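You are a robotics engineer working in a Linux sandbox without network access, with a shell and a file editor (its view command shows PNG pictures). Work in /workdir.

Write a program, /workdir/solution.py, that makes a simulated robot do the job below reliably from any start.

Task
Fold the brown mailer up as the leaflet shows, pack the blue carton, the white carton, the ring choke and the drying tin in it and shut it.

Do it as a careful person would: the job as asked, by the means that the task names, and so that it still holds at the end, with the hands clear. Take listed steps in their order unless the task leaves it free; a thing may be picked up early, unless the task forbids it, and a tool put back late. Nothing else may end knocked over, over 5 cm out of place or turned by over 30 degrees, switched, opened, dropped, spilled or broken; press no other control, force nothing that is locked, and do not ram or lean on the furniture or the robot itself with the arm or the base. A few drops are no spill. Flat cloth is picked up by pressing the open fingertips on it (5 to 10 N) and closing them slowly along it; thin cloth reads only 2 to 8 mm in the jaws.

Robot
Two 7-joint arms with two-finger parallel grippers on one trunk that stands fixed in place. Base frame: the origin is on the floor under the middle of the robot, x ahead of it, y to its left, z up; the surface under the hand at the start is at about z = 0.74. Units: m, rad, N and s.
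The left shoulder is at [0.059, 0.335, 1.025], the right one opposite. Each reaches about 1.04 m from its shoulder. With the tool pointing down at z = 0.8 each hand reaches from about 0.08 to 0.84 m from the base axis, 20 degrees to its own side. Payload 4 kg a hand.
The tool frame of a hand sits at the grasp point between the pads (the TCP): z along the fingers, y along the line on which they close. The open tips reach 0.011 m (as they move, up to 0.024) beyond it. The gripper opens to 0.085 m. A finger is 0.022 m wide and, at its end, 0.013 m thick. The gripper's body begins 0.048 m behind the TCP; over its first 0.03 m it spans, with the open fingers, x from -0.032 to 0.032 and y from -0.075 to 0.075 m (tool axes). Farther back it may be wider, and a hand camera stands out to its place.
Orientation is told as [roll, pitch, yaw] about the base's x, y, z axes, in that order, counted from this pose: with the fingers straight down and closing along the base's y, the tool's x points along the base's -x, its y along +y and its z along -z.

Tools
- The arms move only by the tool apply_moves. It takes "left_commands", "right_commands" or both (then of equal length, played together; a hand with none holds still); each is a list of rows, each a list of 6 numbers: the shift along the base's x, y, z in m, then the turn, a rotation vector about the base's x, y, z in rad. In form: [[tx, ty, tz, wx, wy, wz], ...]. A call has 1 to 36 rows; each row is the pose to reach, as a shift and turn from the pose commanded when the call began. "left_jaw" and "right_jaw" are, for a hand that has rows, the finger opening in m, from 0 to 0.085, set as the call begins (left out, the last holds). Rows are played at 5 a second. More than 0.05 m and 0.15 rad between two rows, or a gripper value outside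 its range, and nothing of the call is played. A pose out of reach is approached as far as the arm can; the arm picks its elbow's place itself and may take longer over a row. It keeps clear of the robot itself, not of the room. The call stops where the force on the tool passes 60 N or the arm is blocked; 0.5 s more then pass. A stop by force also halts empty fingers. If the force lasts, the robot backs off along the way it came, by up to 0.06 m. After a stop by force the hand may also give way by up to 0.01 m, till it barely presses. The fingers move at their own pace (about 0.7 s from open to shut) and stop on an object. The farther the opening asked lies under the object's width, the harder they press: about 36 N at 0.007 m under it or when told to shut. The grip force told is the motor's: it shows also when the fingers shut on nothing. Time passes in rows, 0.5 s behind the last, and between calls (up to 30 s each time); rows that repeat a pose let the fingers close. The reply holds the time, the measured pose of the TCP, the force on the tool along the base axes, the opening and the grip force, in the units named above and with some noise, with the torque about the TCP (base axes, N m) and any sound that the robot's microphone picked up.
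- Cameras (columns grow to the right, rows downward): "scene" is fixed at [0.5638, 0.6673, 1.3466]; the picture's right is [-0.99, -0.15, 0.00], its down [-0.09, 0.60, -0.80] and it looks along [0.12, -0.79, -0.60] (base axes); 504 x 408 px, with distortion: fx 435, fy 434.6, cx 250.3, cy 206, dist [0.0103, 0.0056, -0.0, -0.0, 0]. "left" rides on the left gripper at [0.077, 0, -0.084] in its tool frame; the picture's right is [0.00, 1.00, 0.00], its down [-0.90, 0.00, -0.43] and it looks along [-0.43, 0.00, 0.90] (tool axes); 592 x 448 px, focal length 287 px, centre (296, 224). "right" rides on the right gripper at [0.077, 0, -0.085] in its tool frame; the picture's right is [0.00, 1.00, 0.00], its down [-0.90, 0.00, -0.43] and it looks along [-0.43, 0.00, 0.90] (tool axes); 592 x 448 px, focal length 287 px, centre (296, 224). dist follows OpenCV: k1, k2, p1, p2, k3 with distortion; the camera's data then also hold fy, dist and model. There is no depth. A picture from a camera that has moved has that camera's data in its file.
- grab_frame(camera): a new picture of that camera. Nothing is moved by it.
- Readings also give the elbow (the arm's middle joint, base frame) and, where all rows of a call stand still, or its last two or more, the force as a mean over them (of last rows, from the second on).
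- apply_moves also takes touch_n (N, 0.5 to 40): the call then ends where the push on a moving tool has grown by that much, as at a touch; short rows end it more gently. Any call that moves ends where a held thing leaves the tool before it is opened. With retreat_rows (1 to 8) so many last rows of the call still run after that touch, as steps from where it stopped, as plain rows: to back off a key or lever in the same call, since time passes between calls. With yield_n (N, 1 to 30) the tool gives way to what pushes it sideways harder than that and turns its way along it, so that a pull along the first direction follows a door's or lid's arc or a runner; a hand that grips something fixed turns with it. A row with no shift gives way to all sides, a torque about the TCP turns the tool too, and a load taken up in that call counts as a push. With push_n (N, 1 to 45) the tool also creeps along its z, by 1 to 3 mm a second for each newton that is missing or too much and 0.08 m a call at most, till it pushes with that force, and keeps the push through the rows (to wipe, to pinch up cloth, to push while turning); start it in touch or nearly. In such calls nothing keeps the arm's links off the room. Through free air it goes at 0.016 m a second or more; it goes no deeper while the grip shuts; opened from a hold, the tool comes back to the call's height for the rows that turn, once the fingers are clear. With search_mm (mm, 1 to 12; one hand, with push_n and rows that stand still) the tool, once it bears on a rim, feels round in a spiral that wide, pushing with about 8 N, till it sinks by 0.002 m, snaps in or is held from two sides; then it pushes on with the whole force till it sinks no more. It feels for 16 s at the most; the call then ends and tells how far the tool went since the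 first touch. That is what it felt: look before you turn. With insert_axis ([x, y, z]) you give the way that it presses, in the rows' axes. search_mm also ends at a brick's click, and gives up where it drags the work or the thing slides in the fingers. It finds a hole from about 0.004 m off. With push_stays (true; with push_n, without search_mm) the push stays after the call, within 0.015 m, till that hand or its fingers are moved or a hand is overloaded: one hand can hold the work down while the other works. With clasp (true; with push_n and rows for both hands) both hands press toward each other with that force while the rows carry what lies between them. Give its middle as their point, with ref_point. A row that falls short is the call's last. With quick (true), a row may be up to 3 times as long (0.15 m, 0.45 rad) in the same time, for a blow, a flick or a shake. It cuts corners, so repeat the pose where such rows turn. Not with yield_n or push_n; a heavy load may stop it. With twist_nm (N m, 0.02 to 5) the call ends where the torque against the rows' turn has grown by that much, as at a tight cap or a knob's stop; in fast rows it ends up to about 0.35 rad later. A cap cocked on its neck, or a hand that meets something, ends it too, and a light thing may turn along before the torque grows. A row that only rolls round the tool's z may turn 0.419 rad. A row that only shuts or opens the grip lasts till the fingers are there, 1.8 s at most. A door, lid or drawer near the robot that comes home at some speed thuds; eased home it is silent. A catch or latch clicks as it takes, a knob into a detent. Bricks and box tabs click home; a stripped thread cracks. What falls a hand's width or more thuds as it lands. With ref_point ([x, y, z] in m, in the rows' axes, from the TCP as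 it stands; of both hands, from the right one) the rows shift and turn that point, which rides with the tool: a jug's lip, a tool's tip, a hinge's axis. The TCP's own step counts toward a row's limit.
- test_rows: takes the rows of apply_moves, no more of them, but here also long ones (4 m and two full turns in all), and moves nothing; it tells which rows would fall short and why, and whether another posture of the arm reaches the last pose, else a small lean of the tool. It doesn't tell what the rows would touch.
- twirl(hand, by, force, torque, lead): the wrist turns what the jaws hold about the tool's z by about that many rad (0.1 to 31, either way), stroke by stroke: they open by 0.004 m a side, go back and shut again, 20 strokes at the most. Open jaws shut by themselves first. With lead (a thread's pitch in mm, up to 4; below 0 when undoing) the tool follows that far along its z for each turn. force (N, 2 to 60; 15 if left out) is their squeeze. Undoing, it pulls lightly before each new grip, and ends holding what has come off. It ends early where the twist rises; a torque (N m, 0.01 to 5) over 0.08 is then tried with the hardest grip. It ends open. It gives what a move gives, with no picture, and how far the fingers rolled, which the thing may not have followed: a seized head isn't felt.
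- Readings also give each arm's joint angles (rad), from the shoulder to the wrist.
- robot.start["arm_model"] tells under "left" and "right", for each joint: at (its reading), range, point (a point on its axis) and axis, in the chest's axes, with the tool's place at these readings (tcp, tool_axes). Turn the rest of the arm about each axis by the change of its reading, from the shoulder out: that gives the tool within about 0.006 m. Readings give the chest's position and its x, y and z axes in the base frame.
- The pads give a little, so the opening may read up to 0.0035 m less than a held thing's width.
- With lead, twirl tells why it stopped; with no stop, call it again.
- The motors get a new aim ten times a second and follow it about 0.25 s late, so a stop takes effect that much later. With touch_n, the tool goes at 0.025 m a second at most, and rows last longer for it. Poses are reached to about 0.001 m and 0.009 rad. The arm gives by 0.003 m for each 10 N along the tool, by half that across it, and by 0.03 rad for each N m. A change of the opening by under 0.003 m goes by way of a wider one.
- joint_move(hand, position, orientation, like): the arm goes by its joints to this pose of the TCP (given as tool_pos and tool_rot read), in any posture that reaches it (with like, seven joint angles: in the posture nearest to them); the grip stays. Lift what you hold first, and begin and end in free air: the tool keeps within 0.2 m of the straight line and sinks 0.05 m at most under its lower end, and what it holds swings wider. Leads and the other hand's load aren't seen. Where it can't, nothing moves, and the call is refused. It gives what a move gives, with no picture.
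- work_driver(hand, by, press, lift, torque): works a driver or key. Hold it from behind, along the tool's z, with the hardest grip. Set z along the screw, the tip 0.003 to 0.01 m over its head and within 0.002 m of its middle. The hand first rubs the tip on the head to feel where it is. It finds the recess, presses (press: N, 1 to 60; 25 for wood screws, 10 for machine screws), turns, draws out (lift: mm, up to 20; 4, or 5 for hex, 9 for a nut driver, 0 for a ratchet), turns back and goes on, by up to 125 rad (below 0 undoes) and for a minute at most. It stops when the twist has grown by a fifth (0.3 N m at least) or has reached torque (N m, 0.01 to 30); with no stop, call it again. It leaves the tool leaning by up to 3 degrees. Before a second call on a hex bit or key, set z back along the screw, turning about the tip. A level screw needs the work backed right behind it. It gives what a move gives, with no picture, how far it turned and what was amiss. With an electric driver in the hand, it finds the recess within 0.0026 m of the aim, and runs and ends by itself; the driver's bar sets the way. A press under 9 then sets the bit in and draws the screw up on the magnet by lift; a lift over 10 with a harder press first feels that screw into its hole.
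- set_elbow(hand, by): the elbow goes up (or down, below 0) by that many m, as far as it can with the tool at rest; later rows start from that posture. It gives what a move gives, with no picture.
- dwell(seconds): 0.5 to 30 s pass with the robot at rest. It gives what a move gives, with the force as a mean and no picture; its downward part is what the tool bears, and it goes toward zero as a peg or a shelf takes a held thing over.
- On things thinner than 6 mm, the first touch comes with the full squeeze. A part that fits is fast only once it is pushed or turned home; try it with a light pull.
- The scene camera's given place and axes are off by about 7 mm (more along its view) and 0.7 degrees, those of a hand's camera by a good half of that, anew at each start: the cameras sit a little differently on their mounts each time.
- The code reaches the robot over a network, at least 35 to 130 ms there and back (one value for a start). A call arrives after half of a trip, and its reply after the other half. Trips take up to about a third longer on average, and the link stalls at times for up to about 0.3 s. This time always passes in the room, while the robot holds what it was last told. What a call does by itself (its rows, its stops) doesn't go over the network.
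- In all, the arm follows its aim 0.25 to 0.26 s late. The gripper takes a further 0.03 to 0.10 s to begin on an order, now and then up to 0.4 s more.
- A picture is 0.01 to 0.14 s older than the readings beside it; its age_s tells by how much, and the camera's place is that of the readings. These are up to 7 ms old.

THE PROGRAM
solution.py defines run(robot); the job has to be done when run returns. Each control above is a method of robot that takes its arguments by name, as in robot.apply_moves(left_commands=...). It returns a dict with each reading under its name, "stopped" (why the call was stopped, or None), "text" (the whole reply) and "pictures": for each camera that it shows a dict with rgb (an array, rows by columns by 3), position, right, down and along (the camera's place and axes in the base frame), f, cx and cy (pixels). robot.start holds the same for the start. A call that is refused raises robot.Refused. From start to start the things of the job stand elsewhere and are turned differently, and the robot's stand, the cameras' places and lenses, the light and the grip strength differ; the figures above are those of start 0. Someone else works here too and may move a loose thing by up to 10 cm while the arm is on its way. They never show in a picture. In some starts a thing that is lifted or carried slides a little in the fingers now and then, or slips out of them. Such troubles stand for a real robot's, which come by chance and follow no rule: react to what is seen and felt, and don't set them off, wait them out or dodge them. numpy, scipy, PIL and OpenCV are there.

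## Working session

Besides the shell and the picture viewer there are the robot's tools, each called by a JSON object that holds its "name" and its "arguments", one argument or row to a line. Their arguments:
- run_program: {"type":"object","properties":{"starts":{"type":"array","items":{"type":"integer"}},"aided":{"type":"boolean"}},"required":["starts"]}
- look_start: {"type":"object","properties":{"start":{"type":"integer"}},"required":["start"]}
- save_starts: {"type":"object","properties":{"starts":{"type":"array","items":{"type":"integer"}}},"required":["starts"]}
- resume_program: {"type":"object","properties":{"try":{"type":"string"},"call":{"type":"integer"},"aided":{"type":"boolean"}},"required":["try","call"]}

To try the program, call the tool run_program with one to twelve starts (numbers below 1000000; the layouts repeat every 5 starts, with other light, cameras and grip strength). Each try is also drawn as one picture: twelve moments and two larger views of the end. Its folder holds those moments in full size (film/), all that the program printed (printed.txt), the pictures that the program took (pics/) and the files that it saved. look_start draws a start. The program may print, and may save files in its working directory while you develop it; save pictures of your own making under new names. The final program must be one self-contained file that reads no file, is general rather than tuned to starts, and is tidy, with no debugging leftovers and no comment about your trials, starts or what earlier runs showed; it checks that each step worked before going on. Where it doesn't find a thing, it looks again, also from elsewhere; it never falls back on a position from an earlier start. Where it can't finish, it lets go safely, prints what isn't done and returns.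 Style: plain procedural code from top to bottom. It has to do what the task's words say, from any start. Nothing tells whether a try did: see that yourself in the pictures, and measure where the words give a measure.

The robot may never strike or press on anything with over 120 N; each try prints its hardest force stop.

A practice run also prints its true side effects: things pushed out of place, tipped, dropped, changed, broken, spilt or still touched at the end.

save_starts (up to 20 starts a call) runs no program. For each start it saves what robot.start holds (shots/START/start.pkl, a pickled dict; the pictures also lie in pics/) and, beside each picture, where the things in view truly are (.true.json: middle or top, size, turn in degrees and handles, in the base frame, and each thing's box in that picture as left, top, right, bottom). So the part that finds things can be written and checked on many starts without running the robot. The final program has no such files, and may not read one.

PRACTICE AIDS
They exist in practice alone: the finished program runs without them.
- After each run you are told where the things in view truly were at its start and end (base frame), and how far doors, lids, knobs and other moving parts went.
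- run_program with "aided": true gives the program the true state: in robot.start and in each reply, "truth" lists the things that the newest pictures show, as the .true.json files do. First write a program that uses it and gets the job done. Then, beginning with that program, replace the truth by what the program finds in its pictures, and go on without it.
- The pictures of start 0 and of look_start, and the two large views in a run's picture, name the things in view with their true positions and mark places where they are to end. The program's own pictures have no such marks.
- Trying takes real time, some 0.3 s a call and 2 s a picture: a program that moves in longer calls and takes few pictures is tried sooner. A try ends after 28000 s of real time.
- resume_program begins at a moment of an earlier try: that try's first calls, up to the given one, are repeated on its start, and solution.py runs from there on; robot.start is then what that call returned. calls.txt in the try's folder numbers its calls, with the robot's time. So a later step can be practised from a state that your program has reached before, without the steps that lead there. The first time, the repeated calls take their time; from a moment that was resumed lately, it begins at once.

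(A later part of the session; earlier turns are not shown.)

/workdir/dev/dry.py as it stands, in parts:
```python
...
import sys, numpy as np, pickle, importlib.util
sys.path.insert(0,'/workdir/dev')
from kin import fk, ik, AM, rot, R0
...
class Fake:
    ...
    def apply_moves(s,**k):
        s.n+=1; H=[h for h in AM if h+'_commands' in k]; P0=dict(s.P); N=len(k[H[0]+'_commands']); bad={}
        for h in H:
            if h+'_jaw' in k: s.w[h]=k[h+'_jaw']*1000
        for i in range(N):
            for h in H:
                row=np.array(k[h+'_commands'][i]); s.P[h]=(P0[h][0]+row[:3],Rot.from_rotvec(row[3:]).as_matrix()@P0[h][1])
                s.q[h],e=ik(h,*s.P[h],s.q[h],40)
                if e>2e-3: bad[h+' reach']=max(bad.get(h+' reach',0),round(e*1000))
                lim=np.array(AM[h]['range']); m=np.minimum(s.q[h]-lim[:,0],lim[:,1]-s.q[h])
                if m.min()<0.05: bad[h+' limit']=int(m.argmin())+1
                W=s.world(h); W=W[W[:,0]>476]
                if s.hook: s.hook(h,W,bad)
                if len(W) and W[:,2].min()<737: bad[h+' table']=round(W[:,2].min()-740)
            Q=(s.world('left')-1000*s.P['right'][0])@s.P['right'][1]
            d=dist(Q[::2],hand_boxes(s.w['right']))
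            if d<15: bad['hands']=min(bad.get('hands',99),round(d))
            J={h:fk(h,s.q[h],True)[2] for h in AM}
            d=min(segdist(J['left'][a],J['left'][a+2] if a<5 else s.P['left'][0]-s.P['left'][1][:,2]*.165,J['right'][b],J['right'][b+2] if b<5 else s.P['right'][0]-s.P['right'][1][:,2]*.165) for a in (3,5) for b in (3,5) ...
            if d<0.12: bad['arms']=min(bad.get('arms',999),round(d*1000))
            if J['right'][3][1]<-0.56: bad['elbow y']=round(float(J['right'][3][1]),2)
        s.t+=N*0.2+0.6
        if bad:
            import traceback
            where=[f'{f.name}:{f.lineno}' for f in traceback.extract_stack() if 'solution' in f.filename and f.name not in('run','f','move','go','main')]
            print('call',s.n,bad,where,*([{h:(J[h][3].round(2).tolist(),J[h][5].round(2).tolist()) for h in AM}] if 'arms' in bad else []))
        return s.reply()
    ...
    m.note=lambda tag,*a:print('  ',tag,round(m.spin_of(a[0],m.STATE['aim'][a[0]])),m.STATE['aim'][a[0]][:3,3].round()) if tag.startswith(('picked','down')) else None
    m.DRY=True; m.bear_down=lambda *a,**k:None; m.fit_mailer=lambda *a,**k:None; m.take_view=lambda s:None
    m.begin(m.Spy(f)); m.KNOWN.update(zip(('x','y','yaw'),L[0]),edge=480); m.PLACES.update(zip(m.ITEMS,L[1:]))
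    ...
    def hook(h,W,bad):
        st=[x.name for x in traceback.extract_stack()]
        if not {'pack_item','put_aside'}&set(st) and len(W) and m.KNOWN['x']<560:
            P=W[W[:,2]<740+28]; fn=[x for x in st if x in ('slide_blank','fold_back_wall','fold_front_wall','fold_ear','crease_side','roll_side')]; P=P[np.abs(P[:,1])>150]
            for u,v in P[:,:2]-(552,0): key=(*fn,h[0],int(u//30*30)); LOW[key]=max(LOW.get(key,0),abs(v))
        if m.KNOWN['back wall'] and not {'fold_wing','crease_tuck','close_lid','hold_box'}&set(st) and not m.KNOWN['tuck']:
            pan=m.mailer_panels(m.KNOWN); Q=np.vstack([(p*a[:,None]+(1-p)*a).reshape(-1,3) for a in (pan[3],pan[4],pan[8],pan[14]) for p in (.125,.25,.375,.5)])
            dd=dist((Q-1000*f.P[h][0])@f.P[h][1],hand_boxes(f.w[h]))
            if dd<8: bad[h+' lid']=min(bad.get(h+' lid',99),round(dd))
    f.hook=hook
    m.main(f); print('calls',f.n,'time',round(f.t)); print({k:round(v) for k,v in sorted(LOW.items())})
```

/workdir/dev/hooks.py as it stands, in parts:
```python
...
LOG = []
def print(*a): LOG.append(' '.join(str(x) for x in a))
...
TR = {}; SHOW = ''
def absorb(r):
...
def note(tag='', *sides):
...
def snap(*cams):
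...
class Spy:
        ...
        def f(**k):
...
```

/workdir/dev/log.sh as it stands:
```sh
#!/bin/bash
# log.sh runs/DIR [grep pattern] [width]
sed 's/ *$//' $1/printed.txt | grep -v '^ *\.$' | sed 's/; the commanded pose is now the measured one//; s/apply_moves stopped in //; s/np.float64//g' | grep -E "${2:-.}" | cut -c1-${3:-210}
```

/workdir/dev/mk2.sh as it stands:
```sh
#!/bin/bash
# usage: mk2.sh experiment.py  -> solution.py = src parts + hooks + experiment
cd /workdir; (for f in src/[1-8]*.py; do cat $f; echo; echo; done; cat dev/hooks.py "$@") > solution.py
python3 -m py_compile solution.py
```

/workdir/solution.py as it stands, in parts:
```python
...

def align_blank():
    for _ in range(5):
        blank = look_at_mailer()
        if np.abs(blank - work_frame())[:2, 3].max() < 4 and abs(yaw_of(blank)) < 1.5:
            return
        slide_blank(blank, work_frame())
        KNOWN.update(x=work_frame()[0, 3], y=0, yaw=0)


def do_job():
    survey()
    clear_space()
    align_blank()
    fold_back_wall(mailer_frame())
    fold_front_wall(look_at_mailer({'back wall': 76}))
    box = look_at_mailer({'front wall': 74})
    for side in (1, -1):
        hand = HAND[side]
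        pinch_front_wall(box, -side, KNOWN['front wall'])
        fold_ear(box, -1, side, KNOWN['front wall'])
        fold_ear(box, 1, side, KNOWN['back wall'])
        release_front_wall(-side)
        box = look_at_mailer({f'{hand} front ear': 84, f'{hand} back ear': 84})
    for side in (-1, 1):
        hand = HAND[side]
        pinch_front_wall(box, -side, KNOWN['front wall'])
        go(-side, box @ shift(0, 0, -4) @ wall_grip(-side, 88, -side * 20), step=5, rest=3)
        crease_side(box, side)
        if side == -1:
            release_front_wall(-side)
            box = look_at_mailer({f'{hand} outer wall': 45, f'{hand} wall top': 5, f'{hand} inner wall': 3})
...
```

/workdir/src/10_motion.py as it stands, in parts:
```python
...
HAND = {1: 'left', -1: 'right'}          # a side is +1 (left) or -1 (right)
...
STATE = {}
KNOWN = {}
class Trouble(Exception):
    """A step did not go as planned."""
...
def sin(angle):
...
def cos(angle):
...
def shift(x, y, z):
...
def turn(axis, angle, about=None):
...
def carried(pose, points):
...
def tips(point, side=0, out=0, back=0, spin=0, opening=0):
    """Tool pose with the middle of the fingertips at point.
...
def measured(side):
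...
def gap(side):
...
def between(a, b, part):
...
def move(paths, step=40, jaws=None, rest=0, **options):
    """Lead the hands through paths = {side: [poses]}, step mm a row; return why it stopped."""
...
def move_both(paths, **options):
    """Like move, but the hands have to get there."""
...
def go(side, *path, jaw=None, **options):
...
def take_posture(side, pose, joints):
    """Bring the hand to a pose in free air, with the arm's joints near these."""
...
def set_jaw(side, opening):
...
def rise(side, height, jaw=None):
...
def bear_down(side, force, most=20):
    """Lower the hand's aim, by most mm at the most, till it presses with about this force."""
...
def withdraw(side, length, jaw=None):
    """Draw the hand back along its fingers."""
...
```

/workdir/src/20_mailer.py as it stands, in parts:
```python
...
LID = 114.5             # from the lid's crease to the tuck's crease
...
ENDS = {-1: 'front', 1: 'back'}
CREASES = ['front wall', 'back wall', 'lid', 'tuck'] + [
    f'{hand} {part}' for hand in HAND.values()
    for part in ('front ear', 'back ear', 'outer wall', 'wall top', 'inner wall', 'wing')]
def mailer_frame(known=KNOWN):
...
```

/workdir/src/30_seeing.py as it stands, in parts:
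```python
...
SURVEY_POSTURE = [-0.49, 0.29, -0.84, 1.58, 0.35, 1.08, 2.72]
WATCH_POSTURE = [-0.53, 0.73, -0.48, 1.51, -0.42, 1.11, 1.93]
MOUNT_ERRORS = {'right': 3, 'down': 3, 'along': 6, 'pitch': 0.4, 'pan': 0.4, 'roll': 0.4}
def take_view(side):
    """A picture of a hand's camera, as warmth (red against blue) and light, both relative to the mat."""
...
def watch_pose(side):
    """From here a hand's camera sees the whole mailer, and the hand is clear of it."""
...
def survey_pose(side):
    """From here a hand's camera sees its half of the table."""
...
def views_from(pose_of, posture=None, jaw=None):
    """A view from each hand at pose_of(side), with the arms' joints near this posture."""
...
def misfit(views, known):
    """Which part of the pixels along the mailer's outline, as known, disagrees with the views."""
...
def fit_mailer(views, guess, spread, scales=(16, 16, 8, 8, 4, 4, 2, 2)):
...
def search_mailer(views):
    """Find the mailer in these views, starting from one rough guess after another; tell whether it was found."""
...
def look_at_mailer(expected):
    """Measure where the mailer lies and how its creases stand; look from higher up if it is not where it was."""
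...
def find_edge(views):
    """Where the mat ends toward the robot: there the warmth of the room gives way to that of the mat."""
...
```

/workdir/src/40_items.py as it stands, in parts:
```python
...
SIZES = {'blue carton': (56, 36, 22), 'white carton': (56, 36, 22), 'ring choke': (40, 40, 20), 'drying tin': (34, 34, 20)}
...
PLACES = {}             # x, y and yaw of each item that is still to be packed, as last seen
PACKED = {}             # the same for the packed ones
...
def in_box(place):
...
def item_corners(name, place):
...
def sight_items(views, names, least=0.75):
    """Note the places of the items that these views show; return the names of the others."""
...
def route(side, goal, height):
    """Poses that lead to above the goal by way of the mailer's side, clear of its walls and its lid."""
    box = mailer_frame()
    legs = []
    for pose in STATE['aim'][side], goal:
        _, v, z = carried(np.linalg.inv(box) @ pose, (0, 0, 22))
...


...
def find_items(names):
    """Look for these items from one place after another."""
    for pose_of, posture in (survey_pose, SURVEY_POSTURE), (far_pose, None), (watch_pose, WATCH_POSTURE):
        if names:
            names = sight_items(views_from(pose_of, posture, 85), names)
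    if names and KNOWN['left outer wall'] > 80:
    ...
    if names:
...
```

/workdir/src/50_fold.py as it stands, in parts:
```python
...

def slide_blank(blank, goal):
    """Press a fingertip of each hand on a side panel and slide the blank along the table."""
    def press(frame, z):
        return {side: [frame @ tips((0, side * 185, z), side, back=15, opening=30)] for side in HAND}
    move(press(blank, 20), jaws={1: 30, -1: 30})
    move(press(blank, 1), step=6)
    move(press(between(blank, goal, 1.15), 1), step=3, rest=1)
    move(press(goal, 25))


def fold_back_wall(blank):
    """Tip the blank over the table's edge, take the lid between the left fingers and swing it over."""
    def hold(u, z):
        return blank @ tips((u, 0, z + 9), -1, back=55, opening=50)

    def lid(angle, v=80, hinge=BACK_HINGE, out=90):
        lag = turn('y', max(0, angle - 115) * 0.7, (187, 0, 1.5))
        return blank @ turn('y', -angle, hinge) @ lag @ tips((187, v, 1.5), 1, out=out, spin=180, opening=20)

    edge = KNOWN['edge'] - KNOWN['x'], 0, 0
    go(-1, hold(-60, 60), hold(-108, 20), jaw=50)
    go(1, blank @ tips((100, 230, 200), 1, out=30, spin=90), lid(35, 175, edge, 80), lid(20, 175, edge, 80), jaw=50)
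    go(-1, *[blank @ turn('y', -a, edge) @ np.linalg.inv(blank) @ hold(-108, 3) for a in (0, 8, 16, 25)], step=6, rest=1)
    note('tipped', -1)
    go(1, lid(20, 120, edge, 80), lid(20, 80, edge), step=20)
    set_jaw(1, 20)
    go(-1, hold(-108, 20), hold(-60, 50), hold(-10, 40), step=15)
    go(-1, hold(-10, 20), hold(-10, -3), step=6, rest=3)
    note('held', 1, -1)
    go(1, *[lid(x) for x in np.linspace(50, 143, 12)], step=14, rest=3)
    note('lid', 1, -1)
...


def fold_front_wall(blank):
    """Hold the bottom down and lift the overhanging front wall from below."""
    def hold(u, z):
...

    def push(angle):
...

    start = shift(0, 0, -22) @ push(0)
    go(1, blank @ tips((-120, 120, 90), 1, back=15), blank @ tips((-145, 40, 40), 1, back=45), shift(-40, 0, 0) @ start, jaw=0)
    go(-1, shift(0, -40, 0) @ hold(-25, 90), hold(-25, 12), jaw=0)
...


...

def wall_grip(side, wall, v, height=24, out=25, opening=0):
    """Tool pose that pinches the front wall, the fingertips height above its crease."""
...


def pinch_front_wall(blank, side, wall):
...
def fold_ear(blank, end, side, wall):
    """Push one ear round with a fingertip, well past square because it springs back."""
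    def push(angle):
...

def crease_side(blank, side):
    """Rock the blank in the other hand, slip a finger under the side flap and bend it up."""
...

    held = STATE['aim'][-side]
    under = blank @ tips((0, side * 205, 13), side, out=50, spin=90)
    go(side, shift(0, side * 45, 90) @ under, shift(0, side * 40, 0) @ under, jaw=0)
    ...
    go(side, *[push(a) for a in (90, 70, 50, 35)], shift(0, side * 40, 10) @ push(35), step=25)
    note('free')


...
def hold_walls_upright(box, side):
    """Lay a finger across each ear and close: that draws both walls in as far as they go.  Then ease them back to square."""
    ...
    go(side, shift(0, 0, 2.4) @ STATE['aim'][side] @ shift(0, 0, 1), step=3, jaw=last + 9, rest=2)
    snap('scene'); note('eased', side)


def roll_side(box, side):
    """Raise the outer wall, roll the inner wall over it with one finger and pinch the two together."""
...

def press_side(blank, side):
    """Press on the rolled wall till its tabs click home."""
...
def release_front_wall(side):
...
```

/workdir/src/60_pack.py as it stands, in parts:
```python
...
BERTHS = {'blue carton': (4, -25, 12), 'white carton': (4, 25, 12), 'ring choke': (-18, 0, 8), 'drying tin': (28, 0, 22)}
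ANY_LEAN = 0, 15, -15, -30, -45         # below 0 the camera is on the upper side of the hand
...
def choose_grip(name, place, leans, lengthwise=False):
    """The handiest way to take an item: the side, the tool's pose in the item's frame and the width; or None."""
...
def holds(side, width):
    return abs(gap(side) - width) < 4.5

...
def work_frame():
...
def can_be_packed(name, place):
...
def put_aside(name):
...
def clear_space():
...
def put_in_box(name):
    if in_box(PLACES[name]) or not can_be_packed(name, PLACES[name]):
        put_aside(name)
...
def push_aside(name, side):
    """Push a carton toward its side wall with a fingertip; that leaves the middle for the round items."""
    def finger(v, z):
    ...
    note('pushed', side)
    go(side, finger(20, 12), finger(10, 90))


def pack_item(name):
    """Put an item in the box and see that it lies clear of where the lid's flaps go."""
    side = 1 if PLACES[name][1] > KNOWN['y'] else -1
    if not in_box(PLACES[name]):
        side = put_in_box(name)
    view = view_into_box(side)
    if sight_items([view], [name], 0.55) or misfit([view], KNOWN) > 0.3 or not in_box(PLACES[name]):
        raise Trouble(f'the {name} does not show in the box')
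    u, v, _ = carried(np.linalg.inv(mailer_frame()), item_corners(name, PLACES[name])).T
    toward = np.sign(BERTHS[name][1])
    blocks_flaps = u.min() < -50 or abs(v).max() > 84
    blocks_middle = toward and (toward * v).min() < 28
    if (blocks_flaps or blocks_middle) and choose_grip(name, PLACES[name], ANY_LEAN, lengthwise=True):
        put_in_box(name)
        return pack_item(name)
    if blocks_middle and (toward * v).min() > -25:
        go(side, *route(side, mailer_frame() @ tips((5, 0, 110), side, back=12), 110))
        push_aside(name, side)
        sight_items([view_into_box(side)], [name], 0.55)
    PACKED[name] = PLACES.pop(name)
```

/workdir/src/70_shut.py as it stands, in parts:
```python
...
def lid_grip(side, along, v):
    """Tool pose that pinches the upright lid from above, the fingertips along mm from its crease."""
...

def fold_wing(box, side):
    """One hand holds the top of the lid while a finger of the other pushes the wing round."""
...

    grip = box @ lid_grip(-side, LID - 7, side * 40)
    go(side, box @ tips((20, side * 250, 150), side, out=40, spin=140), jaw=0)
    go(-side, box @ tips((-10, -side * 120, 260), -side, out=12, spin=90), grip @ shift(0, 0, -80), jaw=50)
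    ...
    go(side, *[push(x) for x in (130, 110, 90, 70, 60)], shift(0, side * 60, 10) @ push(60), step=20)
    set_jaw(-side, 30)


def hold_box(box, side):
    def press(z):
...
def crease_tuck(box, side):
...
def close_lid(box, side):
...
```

```bash
cd /workdir && cat > dev/ed.py <<'EOF'
def edit(f,*pairs):
    s=open(f).read()
    for a,b in pairs:
        assert s.count(a)>=1,(f,a)
        s=s.replace(a,b)
    open(f,'w').write(s)
def replace_def(f,name,text):
    import re
    s=open(f).read(); a=s.index(f'def {name}('); m=re.search(r'\n\n\n\S',s[a:]); b=a+m.start()+1 if m else len(s)
    open(f,'w').write(s[:a]+text.strip('\n')+'\n'+s[b:] if text else s[:a]+s[b+2:])
EOF
cat > /tmp/e.py <<'EOF'
import sys; sys.path.insert(0,'/workdir/dev')
from ed import *
P='src/60_pack.py'
edit(P,("    if in_box(PLACES[name]) or not can_be_packed(name, PLACES[name]):","    if not can_be_packed(name, PLACES[name]):"),
("    go(side, finger(20, 12), finger(10, 90))\n","    go(side, finger(20, 12), finger(10, 90))\n    PLACES[name] = *carried(box, (u, toward * 56, 0))[:2], PLACES[name][2]\n"))
replace_def(P,'pack_item','''
def pack_item(name):
    """Put an item in the box and see that it leaves room for the lid's flaps and for the other items."""
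    side, toward = 1 if PLACES[name][1] > KNOWN['y'] else -1, np.sign(BERTHS[name][1])
    for last in False, False, True:
        if not in_box(PLACES[name]):
            side = put_in_box(name)
        view = view_into_box(side)
        sight_items([view], [name], 0.6)
        if misfit([view], KNOWN) > 0.3 or not in_box(PLACES[name]):
            raise Trouble(f'the {name} is not in the box')
        u, v, _ = carried(np.linalg.inv(mailer_frame()), item_corners(name, PLACES[name])).T
        blocks_middle = toward and (toward * v).min() < 28
        if last or not (blocks_middle or u.min() < -50 or abs(v).max() > 84):
            break
        if choose_grip(name, PLACES[name], ANY_LEAN, lengthwise=True):
            put_aside(name)
        elif blocks_middle and (toward * v).min() > -25:
            go(side, *route(side, above_box(side), 110))
            push_aside(name, side)
    PACKED[name] = PLACES.pop(name)
''')
replace_def('src/40_items.py','view_into_box','''
def above_box(side):
    return mailer_frame() @ tips((5, 0, 110), side, back=12)


def view_into_box(side):
    near = np.linalg.norm((STATE['aim'][side] - above_box(side))[:2, 3]) < 80
    go(side, *([] if near else route(side, above_box(side), 110)), above_box(side), jaw=85, rest=2)
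    view = take_view(side)
    go(side, route(side, watch_pose(side), 125)[3])
    return view
''')
F='src/50_fold.py'
replace_def(F,'slide_blank','''
def slide_blank(blank, goal):
    """Press a fingertip of each hand on a side panel and slide the blank along the table."""
    def press(frame, z):
        return {side: [frame @ tips((0, side * 185, z), side, back=15, opening=30)] for side in HAND}

    move_both(press(blank, 25), jaws={1: 30, -1: 30})
    move_both(press(blank, 1), step=6)
    move_both(press(between(blank, goal, 1.15), 1), step=3, rest=1)
    move_both(press(goal, 25))


def align_blank():
    """Bring the blank square to the table's edge, with its front wall sticking out over it."""
    for _ in range(7):
        goal = work_frame()
        if abs(KNOWN['x'] - goal[0, 3]) < 4 and abs(KNOWN['y']) < 10 and abs(KNOWN['yaw']) < 1.5:
            return
        slide_blank(mailer_frame(), goal)
        KNOWN.update(x=goal[0, 3], y=0, yaw=0)
        look_around({})
        clear_space()
    raise Trouble('the blank does not come to lie at the edge')
''')
edit(F,("def fold_back_wall(blank):","def fold_back_wall():"),
("""    edge = KNOWN['edge'] - KNOWN['x'], 0, 0
    go(-1, hold(-60, 60), hold(-108, 20), jaw=50)
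    go(1, blank @ tips((100, 230, 200), 1, out=30, spin=90), lid(35, 175, edge, 80), lid(20, 175, edge, 80), jaw=50)
    go(-1, *[blank @ turn('y', -a, edge) @ np.linalg.inv(blank) @ hold(-108, 3) for a in (0, 8, 16, 25)], step=6, rest=1)
    note('tipped', -1)
    go(1, lid(20, 120, edge, 80), lid(20, 80, edge), step=20)
    set_jaw(1, 20)
    go(-1, hold(-108, 20), hold(-60, 50), hold(-10, 40), step=15)
""","""    align_blank()
    blank, edge, wall = mailer_frame(), (KNOWN['edge'] - KNOWN['x'], 0, 0), KNOWN['back wall']
    beside = blank @ tips((100, 230, 200), 1, out=30, spin=90)
    if wall < 25:
        go(-1, hold(-60, 60), hold(-108, 20), jaw=50)
        go(1, beside, lid(35 + wall / 2, 175, edge, 80), lid(20 + wall / 2, 175, edge, 80), jaw=50)
        go(-1, *[blank @ turn('y', -a, edge) @ np.linalg.inv(blank) @ hold(-108, 3) for a in (0, 8, 16, 25)], step=6, rest=1)
        note('tipped', -1)
        go(1, lid(20 + wall / 2, 120, edge, 80), lid(20 + wall / 2, 80, edge), step=20)
        set_jaw(1, 20)
        go(-1, hold(-108, 20), hold(-60, 50), hold(-10, 40), step=15)
    else:       # folded before, so the lid is off the table already
        go(1, beside, lid(wall, 175), lid(wall, 80), jaw=50, step=25)
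        set_jaw(1, 20)
        go(-1, hold(-60, 60), hold(-10, 40), jaw=50)
"""),
("np.linspace(50, 143, 12)","np.linspace(max(50, wall), 143, 12)"),
("def fold_front_wall(blank):","def fold_front_wall():"),
("    start = shift(0, 0, -22) @ push(0)\n","    if abs(KNOWN['x'] - work_frame()[0, 3]) > 10:\n        align_blank()\n    blank = mailer_frame()\n    start = shift(0, 0, -22) @ push(0)\n"),
("def crease_side(blank, side):",'''def fold_ears(side):
    box = mailer_frame()
    pinch_front_wall(box, -side, KNOWN['front wall'])
    for end, name in ENDS.items():
        if KNOWN[f'{HAND[side]} {name} ear'] < EAR[1]:
            fold_ear(box, end, side, KNOWN[f'{name} wall'])
    release_front_wall(-side)


def hold_front_wall_upright(box, side):
    pinch_front_wall(box, side, KNOWN['front wall'])
    go(side, box @ shift(0, 0, -4) @ wall_grip(side, 88, side * 20), step=5, rest=3)


def crease_side(side):'''),
("    held = STATE['aim'][-side]\n","    blank = mailer_frame()\n    hold_front_wall_upright(blank, -side)\n    held = STATE['aim'][-side]\n"),
("    note('free')\n","    release_front_wall(-side)\n"),
("def wall_grip(","# The angle at which a crease comes to rest, and the least that will do.\nEAR = 83, 68\n\n\ndef wall_grip("),
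)
replace_def(F,'roll_side','''
def roll_side(box, side, again):
    """Raise the outer wall, roll the inner wall over it with one finger and pinch the two together."""
    def straddle(v, z, out, opening=45):
        """The tip of the inner finger's pad is at v, z."""
        middle = 0, side * (v + opening / 2 * cos(out)), z - opening / 2 * sin(out)
        return box @ tips(middle, side, out=out, back=20, spin=180, opening=opening)

    if again:       # the inner wall already points inward
        way = (175, 110, 50), (150, 78, 48), (134, 75, 48), (118, 75, 48), (100, 80, 45), (85, 82, 40), (70, 78, 30), (61, 70, 20)
    else:
        way = (225, 82, 50), (187, 55, 50), (167, 75, 50), (144, 88, 50), (118, 96, 48), (92, 97, 45), (74, 92, 38), (63, 79, 25)
    way = [straddle(*point) for point in (*way, (59, 63, 15), (58, 50, 8), (58, 34, 0), (60, 13, 0))]
    go(side, *way[:2], jaw=45)
    go(side, *way[2:6], step=12)
    go(side, *way[6:], step=8, rest=2)
    note('rolled', side, -side)
    # A firm squeeze brings the tabs over their slots; a light one lets the pad drag them down.
    for v, z, opening in (71, 13, 32), (79, 13, 23), (85, 14, 16), (91, 15, 8):
        go(side, straddle(v, z, 0, opening), step=3, jaw=opening, rest=3)
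    note('close', side, -side)
    set_jaw(side, 1)
    note('firm', side, -side)
    set_jaw(side, 8)
    go(side, straddle(91, 7, 0, 8), step=2, rest=4)
    note('drag', side, -side)
    go(side, straddle(91, 13, 0, 8), jaw=24, rest=3)
    go(side, straddle(60, 13, 0), step=15, jaw=45, rest=1)
    note('open', side, -side)
    go(side, *[straddle(*point) for point in ((58, 50, 8), (59, 79, 15), (70, 110, 25))], step=15)
''')
replace_def(F,'press_side','''
def press_side(box, side):
    """Press on the rolled wall to drive its tabs home."""
    def press(z):
        return box @ tips((0, side * 93, z), side, back=20, spin=180)

    go(side, press(80), jaw=0, rest=3)
    go(side, press(66), step=8)
    go(side, press(47), step=2, rest=5)
    note('press', side, -side)
    bear_down(side, 35, most=8)
    note('borne', side, -side)
    rise(side, 60)


def lock_side(side):
    """Roll a side wall over its ears till the tabs click, while the other hand keeps the front and back walls upright."""
    box, hand = mailer_frame(), HAND[side]
    first = KNOWN[f'{HAND[-side]} outer wall'] < 80
    if first:
        hold_walls_upright(box, -side)
    else:
        hold_front_wall_upright(box, -side)
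    clicks = STATE['clicks']
    for attempt in range(3):
        roll_side(box, side, attempt or KNOWN[f'{hand} wall top'] > 30)
        press_side(box, side)
        if STATE['clicks'] > clicks:
            break
    if first:
        rise(-side, 12)
        withdraw(-side, 70)
    else:
        release_front_wall(-side)
''')
S='src/70_shut.py'
edit(S,("def fold_wing(box, side):","def fold_wing(side):"),
("    grip = box @ lid_grip(-side, LID - 7, side * 40)\n","    box = mailer_frame()\n    grip = box @ lid_grip(-side, LID - 7, side * 40)\n"),
("    set_jaw(-side, 30)\n","    set_jaw(-side, 30)\n    withdraw(-side, 80)\n    go(-side, box @ tips((-10, -side * 150, 260), -side, out=12, spin=90))\n"))
open(S,'a').write('''

def shut_lid():
    box = mailer_frame()
    hold_box(box, 1)
    if KNOWN['tuck'] < 25 and KNOWN['lid'] < 15:
        crease_tuck(box, -1)
    close_lid(box, -1)
    rise(1, 60)
''')
EOF
python3 /tmp/e.py && cat > src/80_job.py <<'EOF'
# ----------------------------------------------------------------- the job

def begin(robot):
    STATE.update(robot=robot, reply=robot.start, clicks=0, mat={}, locked=set())
    STATE['aim'] = {side: measured(side) for side in HAND}
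    KNOWN.update(dict.fromkeys(CREASES + [(side, name) for side in HAND for name in MOUNT_ERRORS], 0.0))
    KNOWN.update(x=600.0, y=0.0, yaw=0.0, table=740.0)
    PLACES.clear()
    PACKED.clear()


def survey():
    """Find the blank, measure the cameras' mounts and the table against it, and find the items."""
    for side in HAND:
        take_posture(side, survey_pose(side), SURVEY_POSTURE)
    views = views_from(survey_pose, jaw=85)
    if not search_mailer(views) and not search_mailer(views_from(far_pose)):
        raise Trouble('the blank is nowhere to be seen')
    views += views_from(watch_pose, WATCH_POSTURE)
    near = views_from(lambda side: mailer_frame() @ tips((90, side * 130, 125), side, back=10, spin=180))
    move_both({side: [watch_pose(side)] for side in HAND})
    mounts = {(side, name): size for side in HAND for name, size in MOUNT_ERRORS.items()}
    known = fit_mailer(views + near, KNOWN, {'table': 20, **mounts}, (8, 8, 4, 4, 2, 2))
    if misfit(views + near, known) > 0.15:
        raise Trouble('the views of the blank do not agree')
    KNOWN.update(known)
    KNOWN['edge'] = find_edge(views)
    find_items(sight_items(views, SIZES))


def look_around(expected):
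    """Measure the mailer, and note any loose item that shows somewhere new."""
    views = look_at_mailer(expected)
    sight_items(views, list(PLACES), 0.88)


def let_go():
    """Ease the fingers open and draw both hands back from whatever they touch."""
    STATE['aim'] = {side: measured(side) for side in HAND}
    for side in HAND:
        if STATE['aim'][side][2, 3] < KNOWN['table'] + 260 and not np.allclose(STATE['aim'][side], watch_pose(side), atol=20):
            move({side: [STATE['aim'][side]]}, jaws={side: min(gap(side) + 15, 85)}, rest=3)
            move({side: [STATE['aim'][side] @ shift(0, 0, -70)]}, step=15)
    for side in HAND:
        move({side: route(side, watch_pose(side), 130)}, step=25)


def list_steps():
    """The steps in order: name, function, argument, and for each crease its angle afterwards and the least that will do."""
    steps = [('fold up the back wall', fold_back_wall, (), {'back wall': (77, 68), 'lid': (1, -90)}),
             ('fold up the front wall', fold_front_wall, (), {'front wall': (73, 64)})]
    for side, hand in HAND.items():
        steps.append((f'fold in the {hand} ears', fold_ears, [side], {f'{hand} front ear': EAR, f'{hand} back ear': EAR}))
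    for side, hand in reversed(HAND.items()):
        steps.append((f'raise the {hand} wall', crease_side, [side],
                      {f'{hand} outer wall': (45, 28), f'{hand} wall top': (3, -90), f'{hand} inner wall': (1, -90)}))
        steps.append((f'lock the {hand} wall', lock_side, [side],
                      {f'{hand} outer wall': (89.5, 80), f'{hand} wall top': (92, 0), f'{hand} inner wall': (88, 0),
                       f'{hand} front ear': (89.5, 0), f'{hand} back ear': (89.5, 0), 'front wall': (88, 0), 'back wall': (88, 0)}))
    steps += [(f'pack the {name}', pack_item, [name], {}) for name in SIZES]
    steps += [(f'fold in the {hand} wing', fold_wing, [side], {f'{hand} wing': (86, 76)}) for side, hand in reversed(HAND.items())]
    return steps + [('shut the lid', shut_lid, (), {'lid': (90, 84), 'tuck': (89, 60)})]


def do_step(action, arguments, creases, again):
    expected = {name: usual for name, (usual, _) in creases.items()}
    if again:
        let_go()
        look_around(expected)
        find_items(list(PLACES))
    if action not in (pack_item, fold_wing, shut_lid):
        clear_space()
    action(*arguments)
    look_around(expected)
    for name, (_, least) in creases.items():
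        if KNOWN[name] < least:
            raise Trouble(f'the {name} stands at {KNOWN[name]:.0f} degrees')
    if action is lock_side:
        KNOWN.update(expected)
        STATE['locked'].update(name for name in expected if name.startswith(('left', 'right')))


def run(robot):
    begin(robot)
    steps = [('find the things', survey, (), None)] + list_steps()
    for number, (name, action, arguments, creases) in enumerate(steps):
        for attempt in range(5):
            try:
                if creases is None:
                    action()
                else:
                    do_step(action, arguments, creases, attempt)
                break
            except Trouble as trouble:
                print(f'Trying to {name}: {trouble}.')
        else:
            let_go()
            print('Not done:', ', '.join(step[0] for step in steps[number:]) + '.')
            return
    print('The mailer is folded, packed and shut.')
EOF
```

```text
(no output)
```

```bash
cd /workdir && cat > /tmp/e.py <<'EOF'
import sys; sys.path.insert(0,'/workdir/dev')
from ed import *
edit('src/40_items.py',
("    go(side, route(side, watch_pose(side), 125)[3])\n","    go(side, mailer_frame() @ tips((5, side * 265, 125), side, back=12))\n"),
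("""    if names:
        raise Trouble(f'the {names[0]} is nowhere to be seen')""","""    move_both({side: [watch_pose(side)] for side in HAND})
    if names:
        raise Trouble(f'the {names[0]} is nowhere to be seen')"""))
edit('src/60_pack.py',("    return abs(gap(side) - width) < 4.5","    return -7.5 < gap(side) - width < 4.5"))
edit('src/80_job.py',("    move_both({side: [watch_pose(side)] for side in HAND})\n    mounts","    mounts"),
("    near = views_from(lambda side: mailer_frame() @ tips((90, side * 130, 125), side, back=10, spin=180))\n","    near = views_from(lambda side: mailer_frame() @ tips((90, side * 130, 125), side, back=10, spin=180))\n    move_both({side: [watch_pose(side)] for side in HAND})\n"),
("list(PLACES), 0.88)","list(PLACES), 0.8)"))
edit('src/50_fold.py',("    snap('scene'); note('eased', side)","    note('eased', side)"))
s=open('dev/hooks.py').read()
a=s.index("def run(robot):")
s=s[:a]+'''_run = run
def run(robot):
    try:
        robot = Spy(robot); absorb(robot.start); main(robot)
    except Exception as e:
        import traceback; print(traceback.format_exc()[-900:])
    finally:
        open('log.txt', 'w').write('\\n'.join(LOG) + '\\n')
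        builtins.print('\\n'.join(l[:110] for l in LOG if l.startswith(('Trying', 'Not done', 'The mailer', 'Traceback', 'MOVED')))[-900:])
def main(robot): _run(robot)
'''
open('dev/hooks.py','w').write(s)
EOF
python3 /tmp/e.py; cat > dev/x10.py <<'EOF'

import json as _json
NAMES = {'front wall': 'FW', 'back wall': 'BW', 'lid': 'L', 'tuck': 'TF'}
for _h in ('left', 'right'):
    for _p, _s in (('front ear', 'FE'), ('back ear', 'BE'), ('outer wall', 'OW'), ('wall top', 'WT'), ('inner wall', 'IW'), ('wing', 'LW')): NAMES[f'{_h} {_p}'] = _h[0].upper() + _s
RECORD = []; FRESH = {}; LASTP = {}
_take_view = take_view
def take_view(side):
    v = _take_view(side); FRESH.update(TR)
    RECORD.append(dict(call=STATE['robot'].n, side=side, truth=dict(TR), known={str(k): float(x) for k, x in KNOWN.items()}, places={k: list(map(float, p)) for k, p in PLACES.items()}))
    if 'DRY' not in globals(): _json.dump(RECORD, open('record.json', 'w'))
    return v
_look = look_at_mailer
def look_at_mailer(expected):
    FRESH.clear(); V = _look(expected); t = FRESH.get('brown mailer')
    e = np.round([KNOWN['x'] - t['centre'][0] * 1000, KNOWN['y'] - t['centre'][1] * 1000, KNOWN['yaw'] - t['yaw'] - 90], 1) if t else ''
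    print(f"LOOK [{STATE['robot'].n}] {STATE['reply']['time']:.0f}s q={misfit(V, KNOWN):.2f} ({KNOWN['x']:.0f},{KNOWN['y']:.0f},{KNOWN['yaw']:.1f}) {e}", ' '.join(f"{s}={KNOWN[n]:.0f}" + (f"({FRESH[s]['now']:.0f})" if s in FRESH else '') for n, s in NAMES.items() if n in expected or (n in ('front wall', 'back wall') and KNOWN[n]) or (s in FRESH and abs(FRESH[s]['now'] - KNOWN[n]) > 9)))
    STATE['B'] = mailer_frame()
    return V
_spot = spot_item
def spot_item(view, name):
    match, place = _spot(view, name)
    if match > 0.55:
        t = FRESH.get(name); e = np.round([place[0] - t['centre'][0] * 1000, place[1] - t['centre'][1] * 1000, ((place[2] - t['yaw'] + 90) % 180 - 90) * ('carton' in name)], 1) if t else ''
        print(f"  see [{STATE['robot'].n}] {name} {match:.2f} {np.round(place).astype(int).tolist()} {e}", *([f"tilt {t['tilt']} z {t['foot_top_z']}"] if t and (t['tilt'] or t['foot_top_z'][0] > 0.745) else []))
    return match, place
_survey = survey
def survey():
    _survey(); print('SURVEY', {k: round(float(KNOWN[k]), 1) for k in ('x', 'y', 'yaw', 'table', 'edge')})
_do = do_step
def do_step(action, arguments, creases, again):
    print(f"STEP [{STATE['robot'].n}] {action.__name__} {arguments} {again}"); _do(action, arguments, creases, again)
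EOF
python3 - <<'EOF'
s=open('/workdir/dev/dry.py').read()
a=s.index("    m.DRY=True")
b=s.index("    LOW={}")
s=s[:a]+'''    m.DRY=True; m.bear_down=lambda *a,**k:None; m.take_view=lambda s:None; m.misfit=lambda *a:0; m.holds=lambda *a:True
    m.measure_mailer=lambda v,e:{**m.KNOWN,**e}; m.search_mailer=lambda v:m.KNOWN.update(zip(('x','y','yaw'),L[0])) or True
    m.fit_mailer=lambda v,k,*a:k; m.find_edge=lambda v:480; m.print=print; m.look_at_mailer=m._look
    def sight(v,names,least=0):
        if not m.PLACES and not m.PACKED: m.PLACES.update(zip(m.SIZES,L[1:]))
        return []
    m.sight_items=sight
    if len(sys.argv)>2: L=eval(sys.argv[2])
    _press=m.press_side
    def press(*a): _press(*a); m.STATE['clicks']+=1
    m.press_side=press
'''+s[b:]
s=s.replace("m.main(f); print('calls'","m.main(m.Spy(f)); print('calls'").replace("; print({k:round(v) for k,v in sorted(LOW.items())})","")
s=s.replace("'crease_tuck','close_lid','hold_box'}","'crease_tuck','close_lid','hold_box','fold_back_wall'}")
s=s.replace("if f.name not in","if f.name not in").replace("('run','f','move','go','main')","('run','f','move','go','main','order','move_both','do_step')")
open('/workdir/dev/dry.py','w').write(s)
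EOF
dev/mk2.sh dev/x10.py && export OMP_NUM_THREADS=1 OPENBLAS_NUM_THREADS=1 && (timeout 550 python3 -W ignore dev/dry.py 1 > /tmp/a.txt 2>&1 & timeout 550 python3 -W ignore dev/dry.py 3 > /tmp/b.txt 2>&1; wait); cat /tmp/a.txt /tmp/b.txt | grep -v ^STEP | cut -c1-170
```

```text
SURVEY {'x': 608.0, 'y': -44.0, 'yaw': 9.0, 'table': 740.0, 'edge': 480.0}
   picked white carton 14 [765. 187. 767.]
   down 14 [735. 239. 763.]
   picked ring choke 15 [559. 285. 770.]
   down 15 [560. 340. 766.]
call 32 {'right limit': 7} ['fold_back_wall:663']
call 37 {'right limit': 7} ['fold_back_wall:669']
call 38 {'right table': -3} ['fold_back_wall:674']
call 43 {'right limit': 7} ['fold_back_wall:681']
call 49 {'right table': -7} ['fold_front_wall:698']
call 52 {'hands': 4} ['fold_front_wall:702']
call 53 {'hands': 12} ['fold_front_wall:704']
call 54 {'right table': -7} ['fold_front_wall:705']
call 56 {'hands': 7} ['fold_front_wall:708']
call 58 {'hands': 15} ['fold_front_wall:711']
   !85 apply_moves [ 0.35745744 -0.52569683  1.24888247]
   !86 set_elbow [ 0.38864979 -0.41661078  1.27269637]
   !108 apply_moves [ 0.36106786 -0.55772761  1.21056804]
   !110 set_elbow [ 0.40183983 -0.44951534  1.23890587]
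call 120 {'left lid': 1} ['lock_side:867', 'hold_walls_upright:800']
call 121 {'left lid': 3} ['lock_side:867', 'hold_walls_upright:801']
call 122 {'left lid': 4} ['lock_side:867', 'hold_walls_upright:810']
call 123 {'left lid': 7} ['lock_side:867', 'hold_walls_upright:810']
   !127 apply_moves [ 0.33774883 -0.54485627  1.25649823]
   !128 set_elbow [ 0.3778595  -0.41894009  1.28559494]
call 171 {'left lid': 6} ['lock_side:872', 'roll_side:831']
call 172 {'left lid': 7} ['lock_side:872', 'roll_side:835']
call 173 {'left lid': 7} ['lock_side:872', 'roll_side:835']
call 174 {'left lid': 7} ['lock_side:872', 'roll_side:835']
call 175 {'left lid': 7} ['lock_side:872', 'roll_side:835']
call 176 {'left lid': 7} ['lock_side:872', 'roll_side:837', 'set_jaw:209']
call 177 {'left lid': 7} ['lock_side:872', 'roll_side:839', 'set_jaw:209']
call 178 {'left lid': 7} ['lock_side:872', 'roll_side:840']
call 179 {'left lid': 7} ['lock_side:872', 'roll_side:842']
call 180 {'left lid': 6} ['lock_side:872', 'roll_side:843']
call 181 {'left lid': 7} ['lock_side:872', 'roll_side:845']
call 184 {'left lid': 8} ['lock_side:873', 'press_side:855']
call 188 {'left limit': 6, 'left reach': 126} ['look_around:1218', 'look_at_mailer:459', 'views_from:404']
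   !188 limit left 7
   picked blue carton 110 [ 583. -358.  771.]
   down 0 [551. -25. 770.]
   picked white carton 284 [739. 245. 771.]
   down 0 [551.  25. 770.]
   picked ring choke 15 [557. 339. 770.]
   down 0 [531.   0. 769.]
   picked drying tin 15 [ 785. -293.  770.]
   down 0 [571.   0. 769.]
call 289 {'hands': 11} ['shut_lid:1182', 'close_lid:1168']
call 290 {'hands': 11} ['shut_lid:1182', 'close_lid:1170']
call 293 {'hands': 11} ['shut_lid:1183', 'rise:213']
call 294 {'right lid': 0} ['look_around:1218', 'look_at_mailer:459', 'views_from:404']
The mailer is folded, packed and shut.
calls 294 time 650
SURVEY {'x': 608.0, 'y': 32.0, 'yaw': 8.0, 'table': 740.0, 'edge': 480.0}
   picked blue carton -12 [ 524. -219.  768.]
   down -12 [ 540. -340.  764.]
call 23 {'right limit': 7} ['fold_back_wall:663']
call 29 {'right table': -3} ['fold_back_wall:674']
call 30 {'left limit': 7} ['fold_back_wall:676']
   !30 limit left 7
call 40 {'right table': -7} ['fold_front_wall:698']
call 43 {'hands': 4} ['fold_front_wall:702']
call 44 {'hands': 12} ['fold_front_wall:704']
call 45 {'right table': -7} ['fold_front_wall:705']
call 47 {'hands': 7} ['fold_front_wall:708']
call 49 {'hands': 15} ['fold_front_wall:711']
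   !76 apply_moves [ 0.35745744 -0.52569683  1.24888247]
   !77 set_elbow [ 0.38864979 -0.41661078  1.27269637]
   !99 apply_moves [ 0.36106786 -0.55772761  1.21056804]
   !101 set_elbow [ 0.40183983 -0.44951534  1.23890587]
call 111 {'left lid': 1} ['lock_side:867', 'hold_walls_upright:800']
call 112 {'left lid': 3} ['lock_side:867', 'hold_walls_upright:801']
call 113 {'left lid': 4} ['lock_side:867', 'hold_walls_upright:810']
call 114 {'left lid': 7} ['lock_side:867', 'hold_walls_upright:810']
   !118 apply_moves [ 0.33774883 -0.54485627  1.25649823]
   !119 set_elbow [ 0.3778595  -0.41894009  1.28559494]
call 162 {'left lid': 6} ['lock_side:872', 'roll_side:831']
call 163 {'left lid': 7} ['lock_side:872', 'roll_side:835']
call 164 {'left lid': 7} ['lock_side:872', 'roll_side:835']
call 165 {'left lid': 7} ['lock_side:872', 'roll_side:835']
call 166 {'left lid': 7} ['lock_side:872', 'roll_side:835']
call 167 {'left lid': 7} ['lock_side:872', 'roll_side:837', 'set_jaw:209']
call 168 {'left lid': 7} ['lock_side:872', 'roll_side:839', 'set_jaw:209']
call 169 {'left lid': 7} ['lock_side:872', 'roll_side:840']
call 170 {'left lid': 7} ['lock_side:872', 'roll_side:842']
call 171 {'left lid': 6} ['lock_side:872', 'roll_side:843']
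call 172 {'left lid': 7} ['lock_side:872', 'roll_side:845']
call 175 {'left lid': 8} ['lock_side:873', 'press_side:855']
call 179 {'left limit': 6, 'left reach': 126} ['look_around:1218', 'look_at_mailer:459', 'views_from:404']
   !179 limit left 7
   picked blue carton 78 [ 539. -335.  771.]
   down 0 [551. -25. 770.]
   picked white carton 122 [829. 258. 768.]
   down 122 [734. 250. 764.]
   picked white carton 302 [737. 244. 771.]
   down 0 [551.  25. 770.]
   picked ring choke 15 [609. 369. 770.]
   down 0 [531.   0. 769.]
   picked drying tin 15 [ 764. -229.  770.]
   down 0 [571.   0. 769.]
call 288 {'hands': 11} ['shut_lid:1182', 'close_lid:1168']
call 289 {'hands': 11} ['shut_lid:1182', 'close_lid:1170']
call 292 {'hands': 11} ['shut_lid:1183', 'rise:213']
call 293 {'right lid': 0} ['look_around:1218', 'look_at_mailer:459', 'views_from:404']
The mailer is folded, packed and shut.
calls 293 time 650
```

```bash
cd /workdir && for s in 0 1 2 3 4; do echo == $s; dev/log.sh runs/038_start$s 'limit|reach|Q ' 150 | awk '{printf "%s; ", $0}' | sed 's/  */ /g' | cut -c1-900; echo; done
```

```text
== 0
 Q 1 [-0.4, 0.9, -0.6, 1.1, -0.2, 1.2, 1.7]; !52 limit left 7; Q -1 [-0.3, 0.7, -0.0, 1.5, -0.7, 1.2, 2.1]; !107 set_elbow right hand out of reach, approached as far as the arm can: row 1; !133 set_elbow right hand out of reach, approached as far as the arm can: row 1; Q 1 [-0.7, 0.8, -0.9, 1.5, -0.1, 1.0, 1.7]; Q -1 [-0.2, 0.7, 0.0, 1.5, -0.7, 1.3, 2.2]; !216 apply_moves left hand out of reach, approached as far as the arm can: row 9 (row 9: joint 7 at its end (1 is at the shoulder); short by 0.004; !216 limit left 7; Q 1 [-0.4, 1.8, -2.4, 1.7, -1.5, -1.9, 3.1]; Q -1 [-0.5, 0.7, -0.5, 1.7, -0.4, 0.9, 1.8]; !338 row 7 (right hand): the force on the tool passed its limit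 at 64 N (the readings are from after the stop); the commande; <run_path>.Trouble: a hand did not get through: stopped in row 7 (right hand): the force on the tool passed its limit at 64 N (the readings are from a; 

== 1
 Q -1 [-0.4, 1.0, -0.6, 0.9, -0.2, 1.5, 1.9]; Q -1 [-0.3, 0.7, -0.0, 1.5, -0.7, 1.2, 2.2]; !126 set_elbow right hand out of reach, approached as far as the arm can: row 1; Q 1 [-0.7, 0.9, -0.9, 1.5, -0.1, 1.0, 1.7]; !153 set_elbow right hand out of reach, approached as far as the arm can: row 1; Q -1 [-0.3, 0.7, -0.1, 1.5, -0.7, 1.2, 2.1]; !176 set_elbow right hand out of reach, approached as far as the arm can: row 1; Q -1 [-0.2, 0.7, 0.0, 1.5, -0.7, 1.3, 2.2]; !238 apply_moves left hand out of reach, approached as far as the arm can: row 9 (row 9: joint 7 at its end (1 is at the shoulder); short by 0.004; !238 limit left 7; Q 1 [-0.5, 1.7, -2.3, 1.7, -1.6, -1.8, 3.1]; Q -1 [-0.4, 0.7, -0.6, 1.7, -0.3, 0.9, 1.8]; 

== 2
 Q 1 [-0.5, 1.0, -0.6, 1.1, -0.2, 1.3, 1.8]; !51 limit left 7; Q -1 [-0.2, 0.7, 0.0, 1.5, -0.7, 1.2, 2.2]; !107 set_elbow right hand out of reach, approached as far as the arm can: row 1; Q -1 [-0.3, 0.7, -0.1, 1.5, -0.7, 1.2, 2.1]; !134 set_elbow right hand out of reach, approached as far as the arm can: row 1; Q 1 [-0.7, 0.9, -0.9, 1.5, -0.1, 1.0, 1.6]; Q -1 [-0.3, 0.7, -0.1, 1.5, -0.7, 1.2, 2.1]; !160 set_elbow right hand out of reach, approached as far as the arm can: row 1; !182 apply_moves right hand out of reach, approached as far as the arm can: row 10 (row 10: joint 7 at its end (1 is at the shoulder); short by 0.; !182 limit right 7; Q 1 [-0.6, 0.9, -0.6, 1.6, -0.5, 1.1, 2.1]; Q -1 [-0.5, 1.7, -2.4, 1.7, -1.6, -1.9, 3.1]; !224 apply_moves left hand out of reach, approached as far as the arm can: row 10 (row 10: joint 7 at its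 end (1 is at the shoulder); short by 0.0; !224 limit

== 3
 Q -1 [-0.4, 1.0, -0.6, 1.0, -0.2, 1.3, 1.8]; Q -1 [-0.2, 0.7, 0.0, 1.5, -0.7, 1.3, 2.2]; !117 set_elbow right hand out of reach, approached as far as the arm can: row 1; Q 1 [-0.7, 0.9, -0.9, 1.5, -0.0, 1.0, 1.6]; !144 set_elbow right hand out of reach, approached as far as the arm can: row 1; Q -1 [-0.2, 0.7, 0.1, 1.5, -0.8, 1.3, 2.2]; !227 apply_moves left hand out of reach, approached as far as the arm can: row 9 (row 9: joint 7 at its end (1 is at the shoulder); short by 0.003; !227 limit left 7; Q 1 [-0.6, 1.7, -2.2, 1.7, -1.7, -1.7, 3.1]; Q -1 [-0.5, 0.7, -0.6, 1.7, -0.3, 0.9, 1.8]; 

== 4
 Q 1 [-0.5, 0.7, -0.6, 1.7, -0.4, 0.8, 1.7]; Q -1 [-0.3, 1.3, -0.6, 0.3, -0.1, 1.8, 1.9]; !54 limit left 7; Q -1 [-0.3, 0.7, -0.0, 1.5, -0.7, 1.2, 2.2]; !110 set_elbow right hand out of reach, approached as far as the arm can: row 1; !135 set_elbow right hand out of reach, approached as far as the arm can: row 1; Q 1 [-0.7, 0.9, -0.9, 1.5, -0.1, 1.1, 1.7]; Q -1 [-0.3, 0.7, -0.0, 1.6, -0.7, 1.2, 2.2]; !160 set_elbow right hand out of reach, approached as far as the arm can: row 1; !182 apply_moves right hand out of reach, approached as far as the arm can: row 10 (row 10: joint 7 at its end (1 is at the shoulder); short by 0.; !182 limit right 7; Q 1 [-0.6, 0.9, -0.6, 1.5, -0.5, 1.1, 2.1]; Q -1 [-0.5, 1.7, -2.3, 1.7, -1.6, -1.9, 3.1]; !223 apply_moves left hand out of reach, approached as far as the arm can: row 9 (row 9: joint 7 at its end (1 is at the shoulder); short by 0.005; !223 limi
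```

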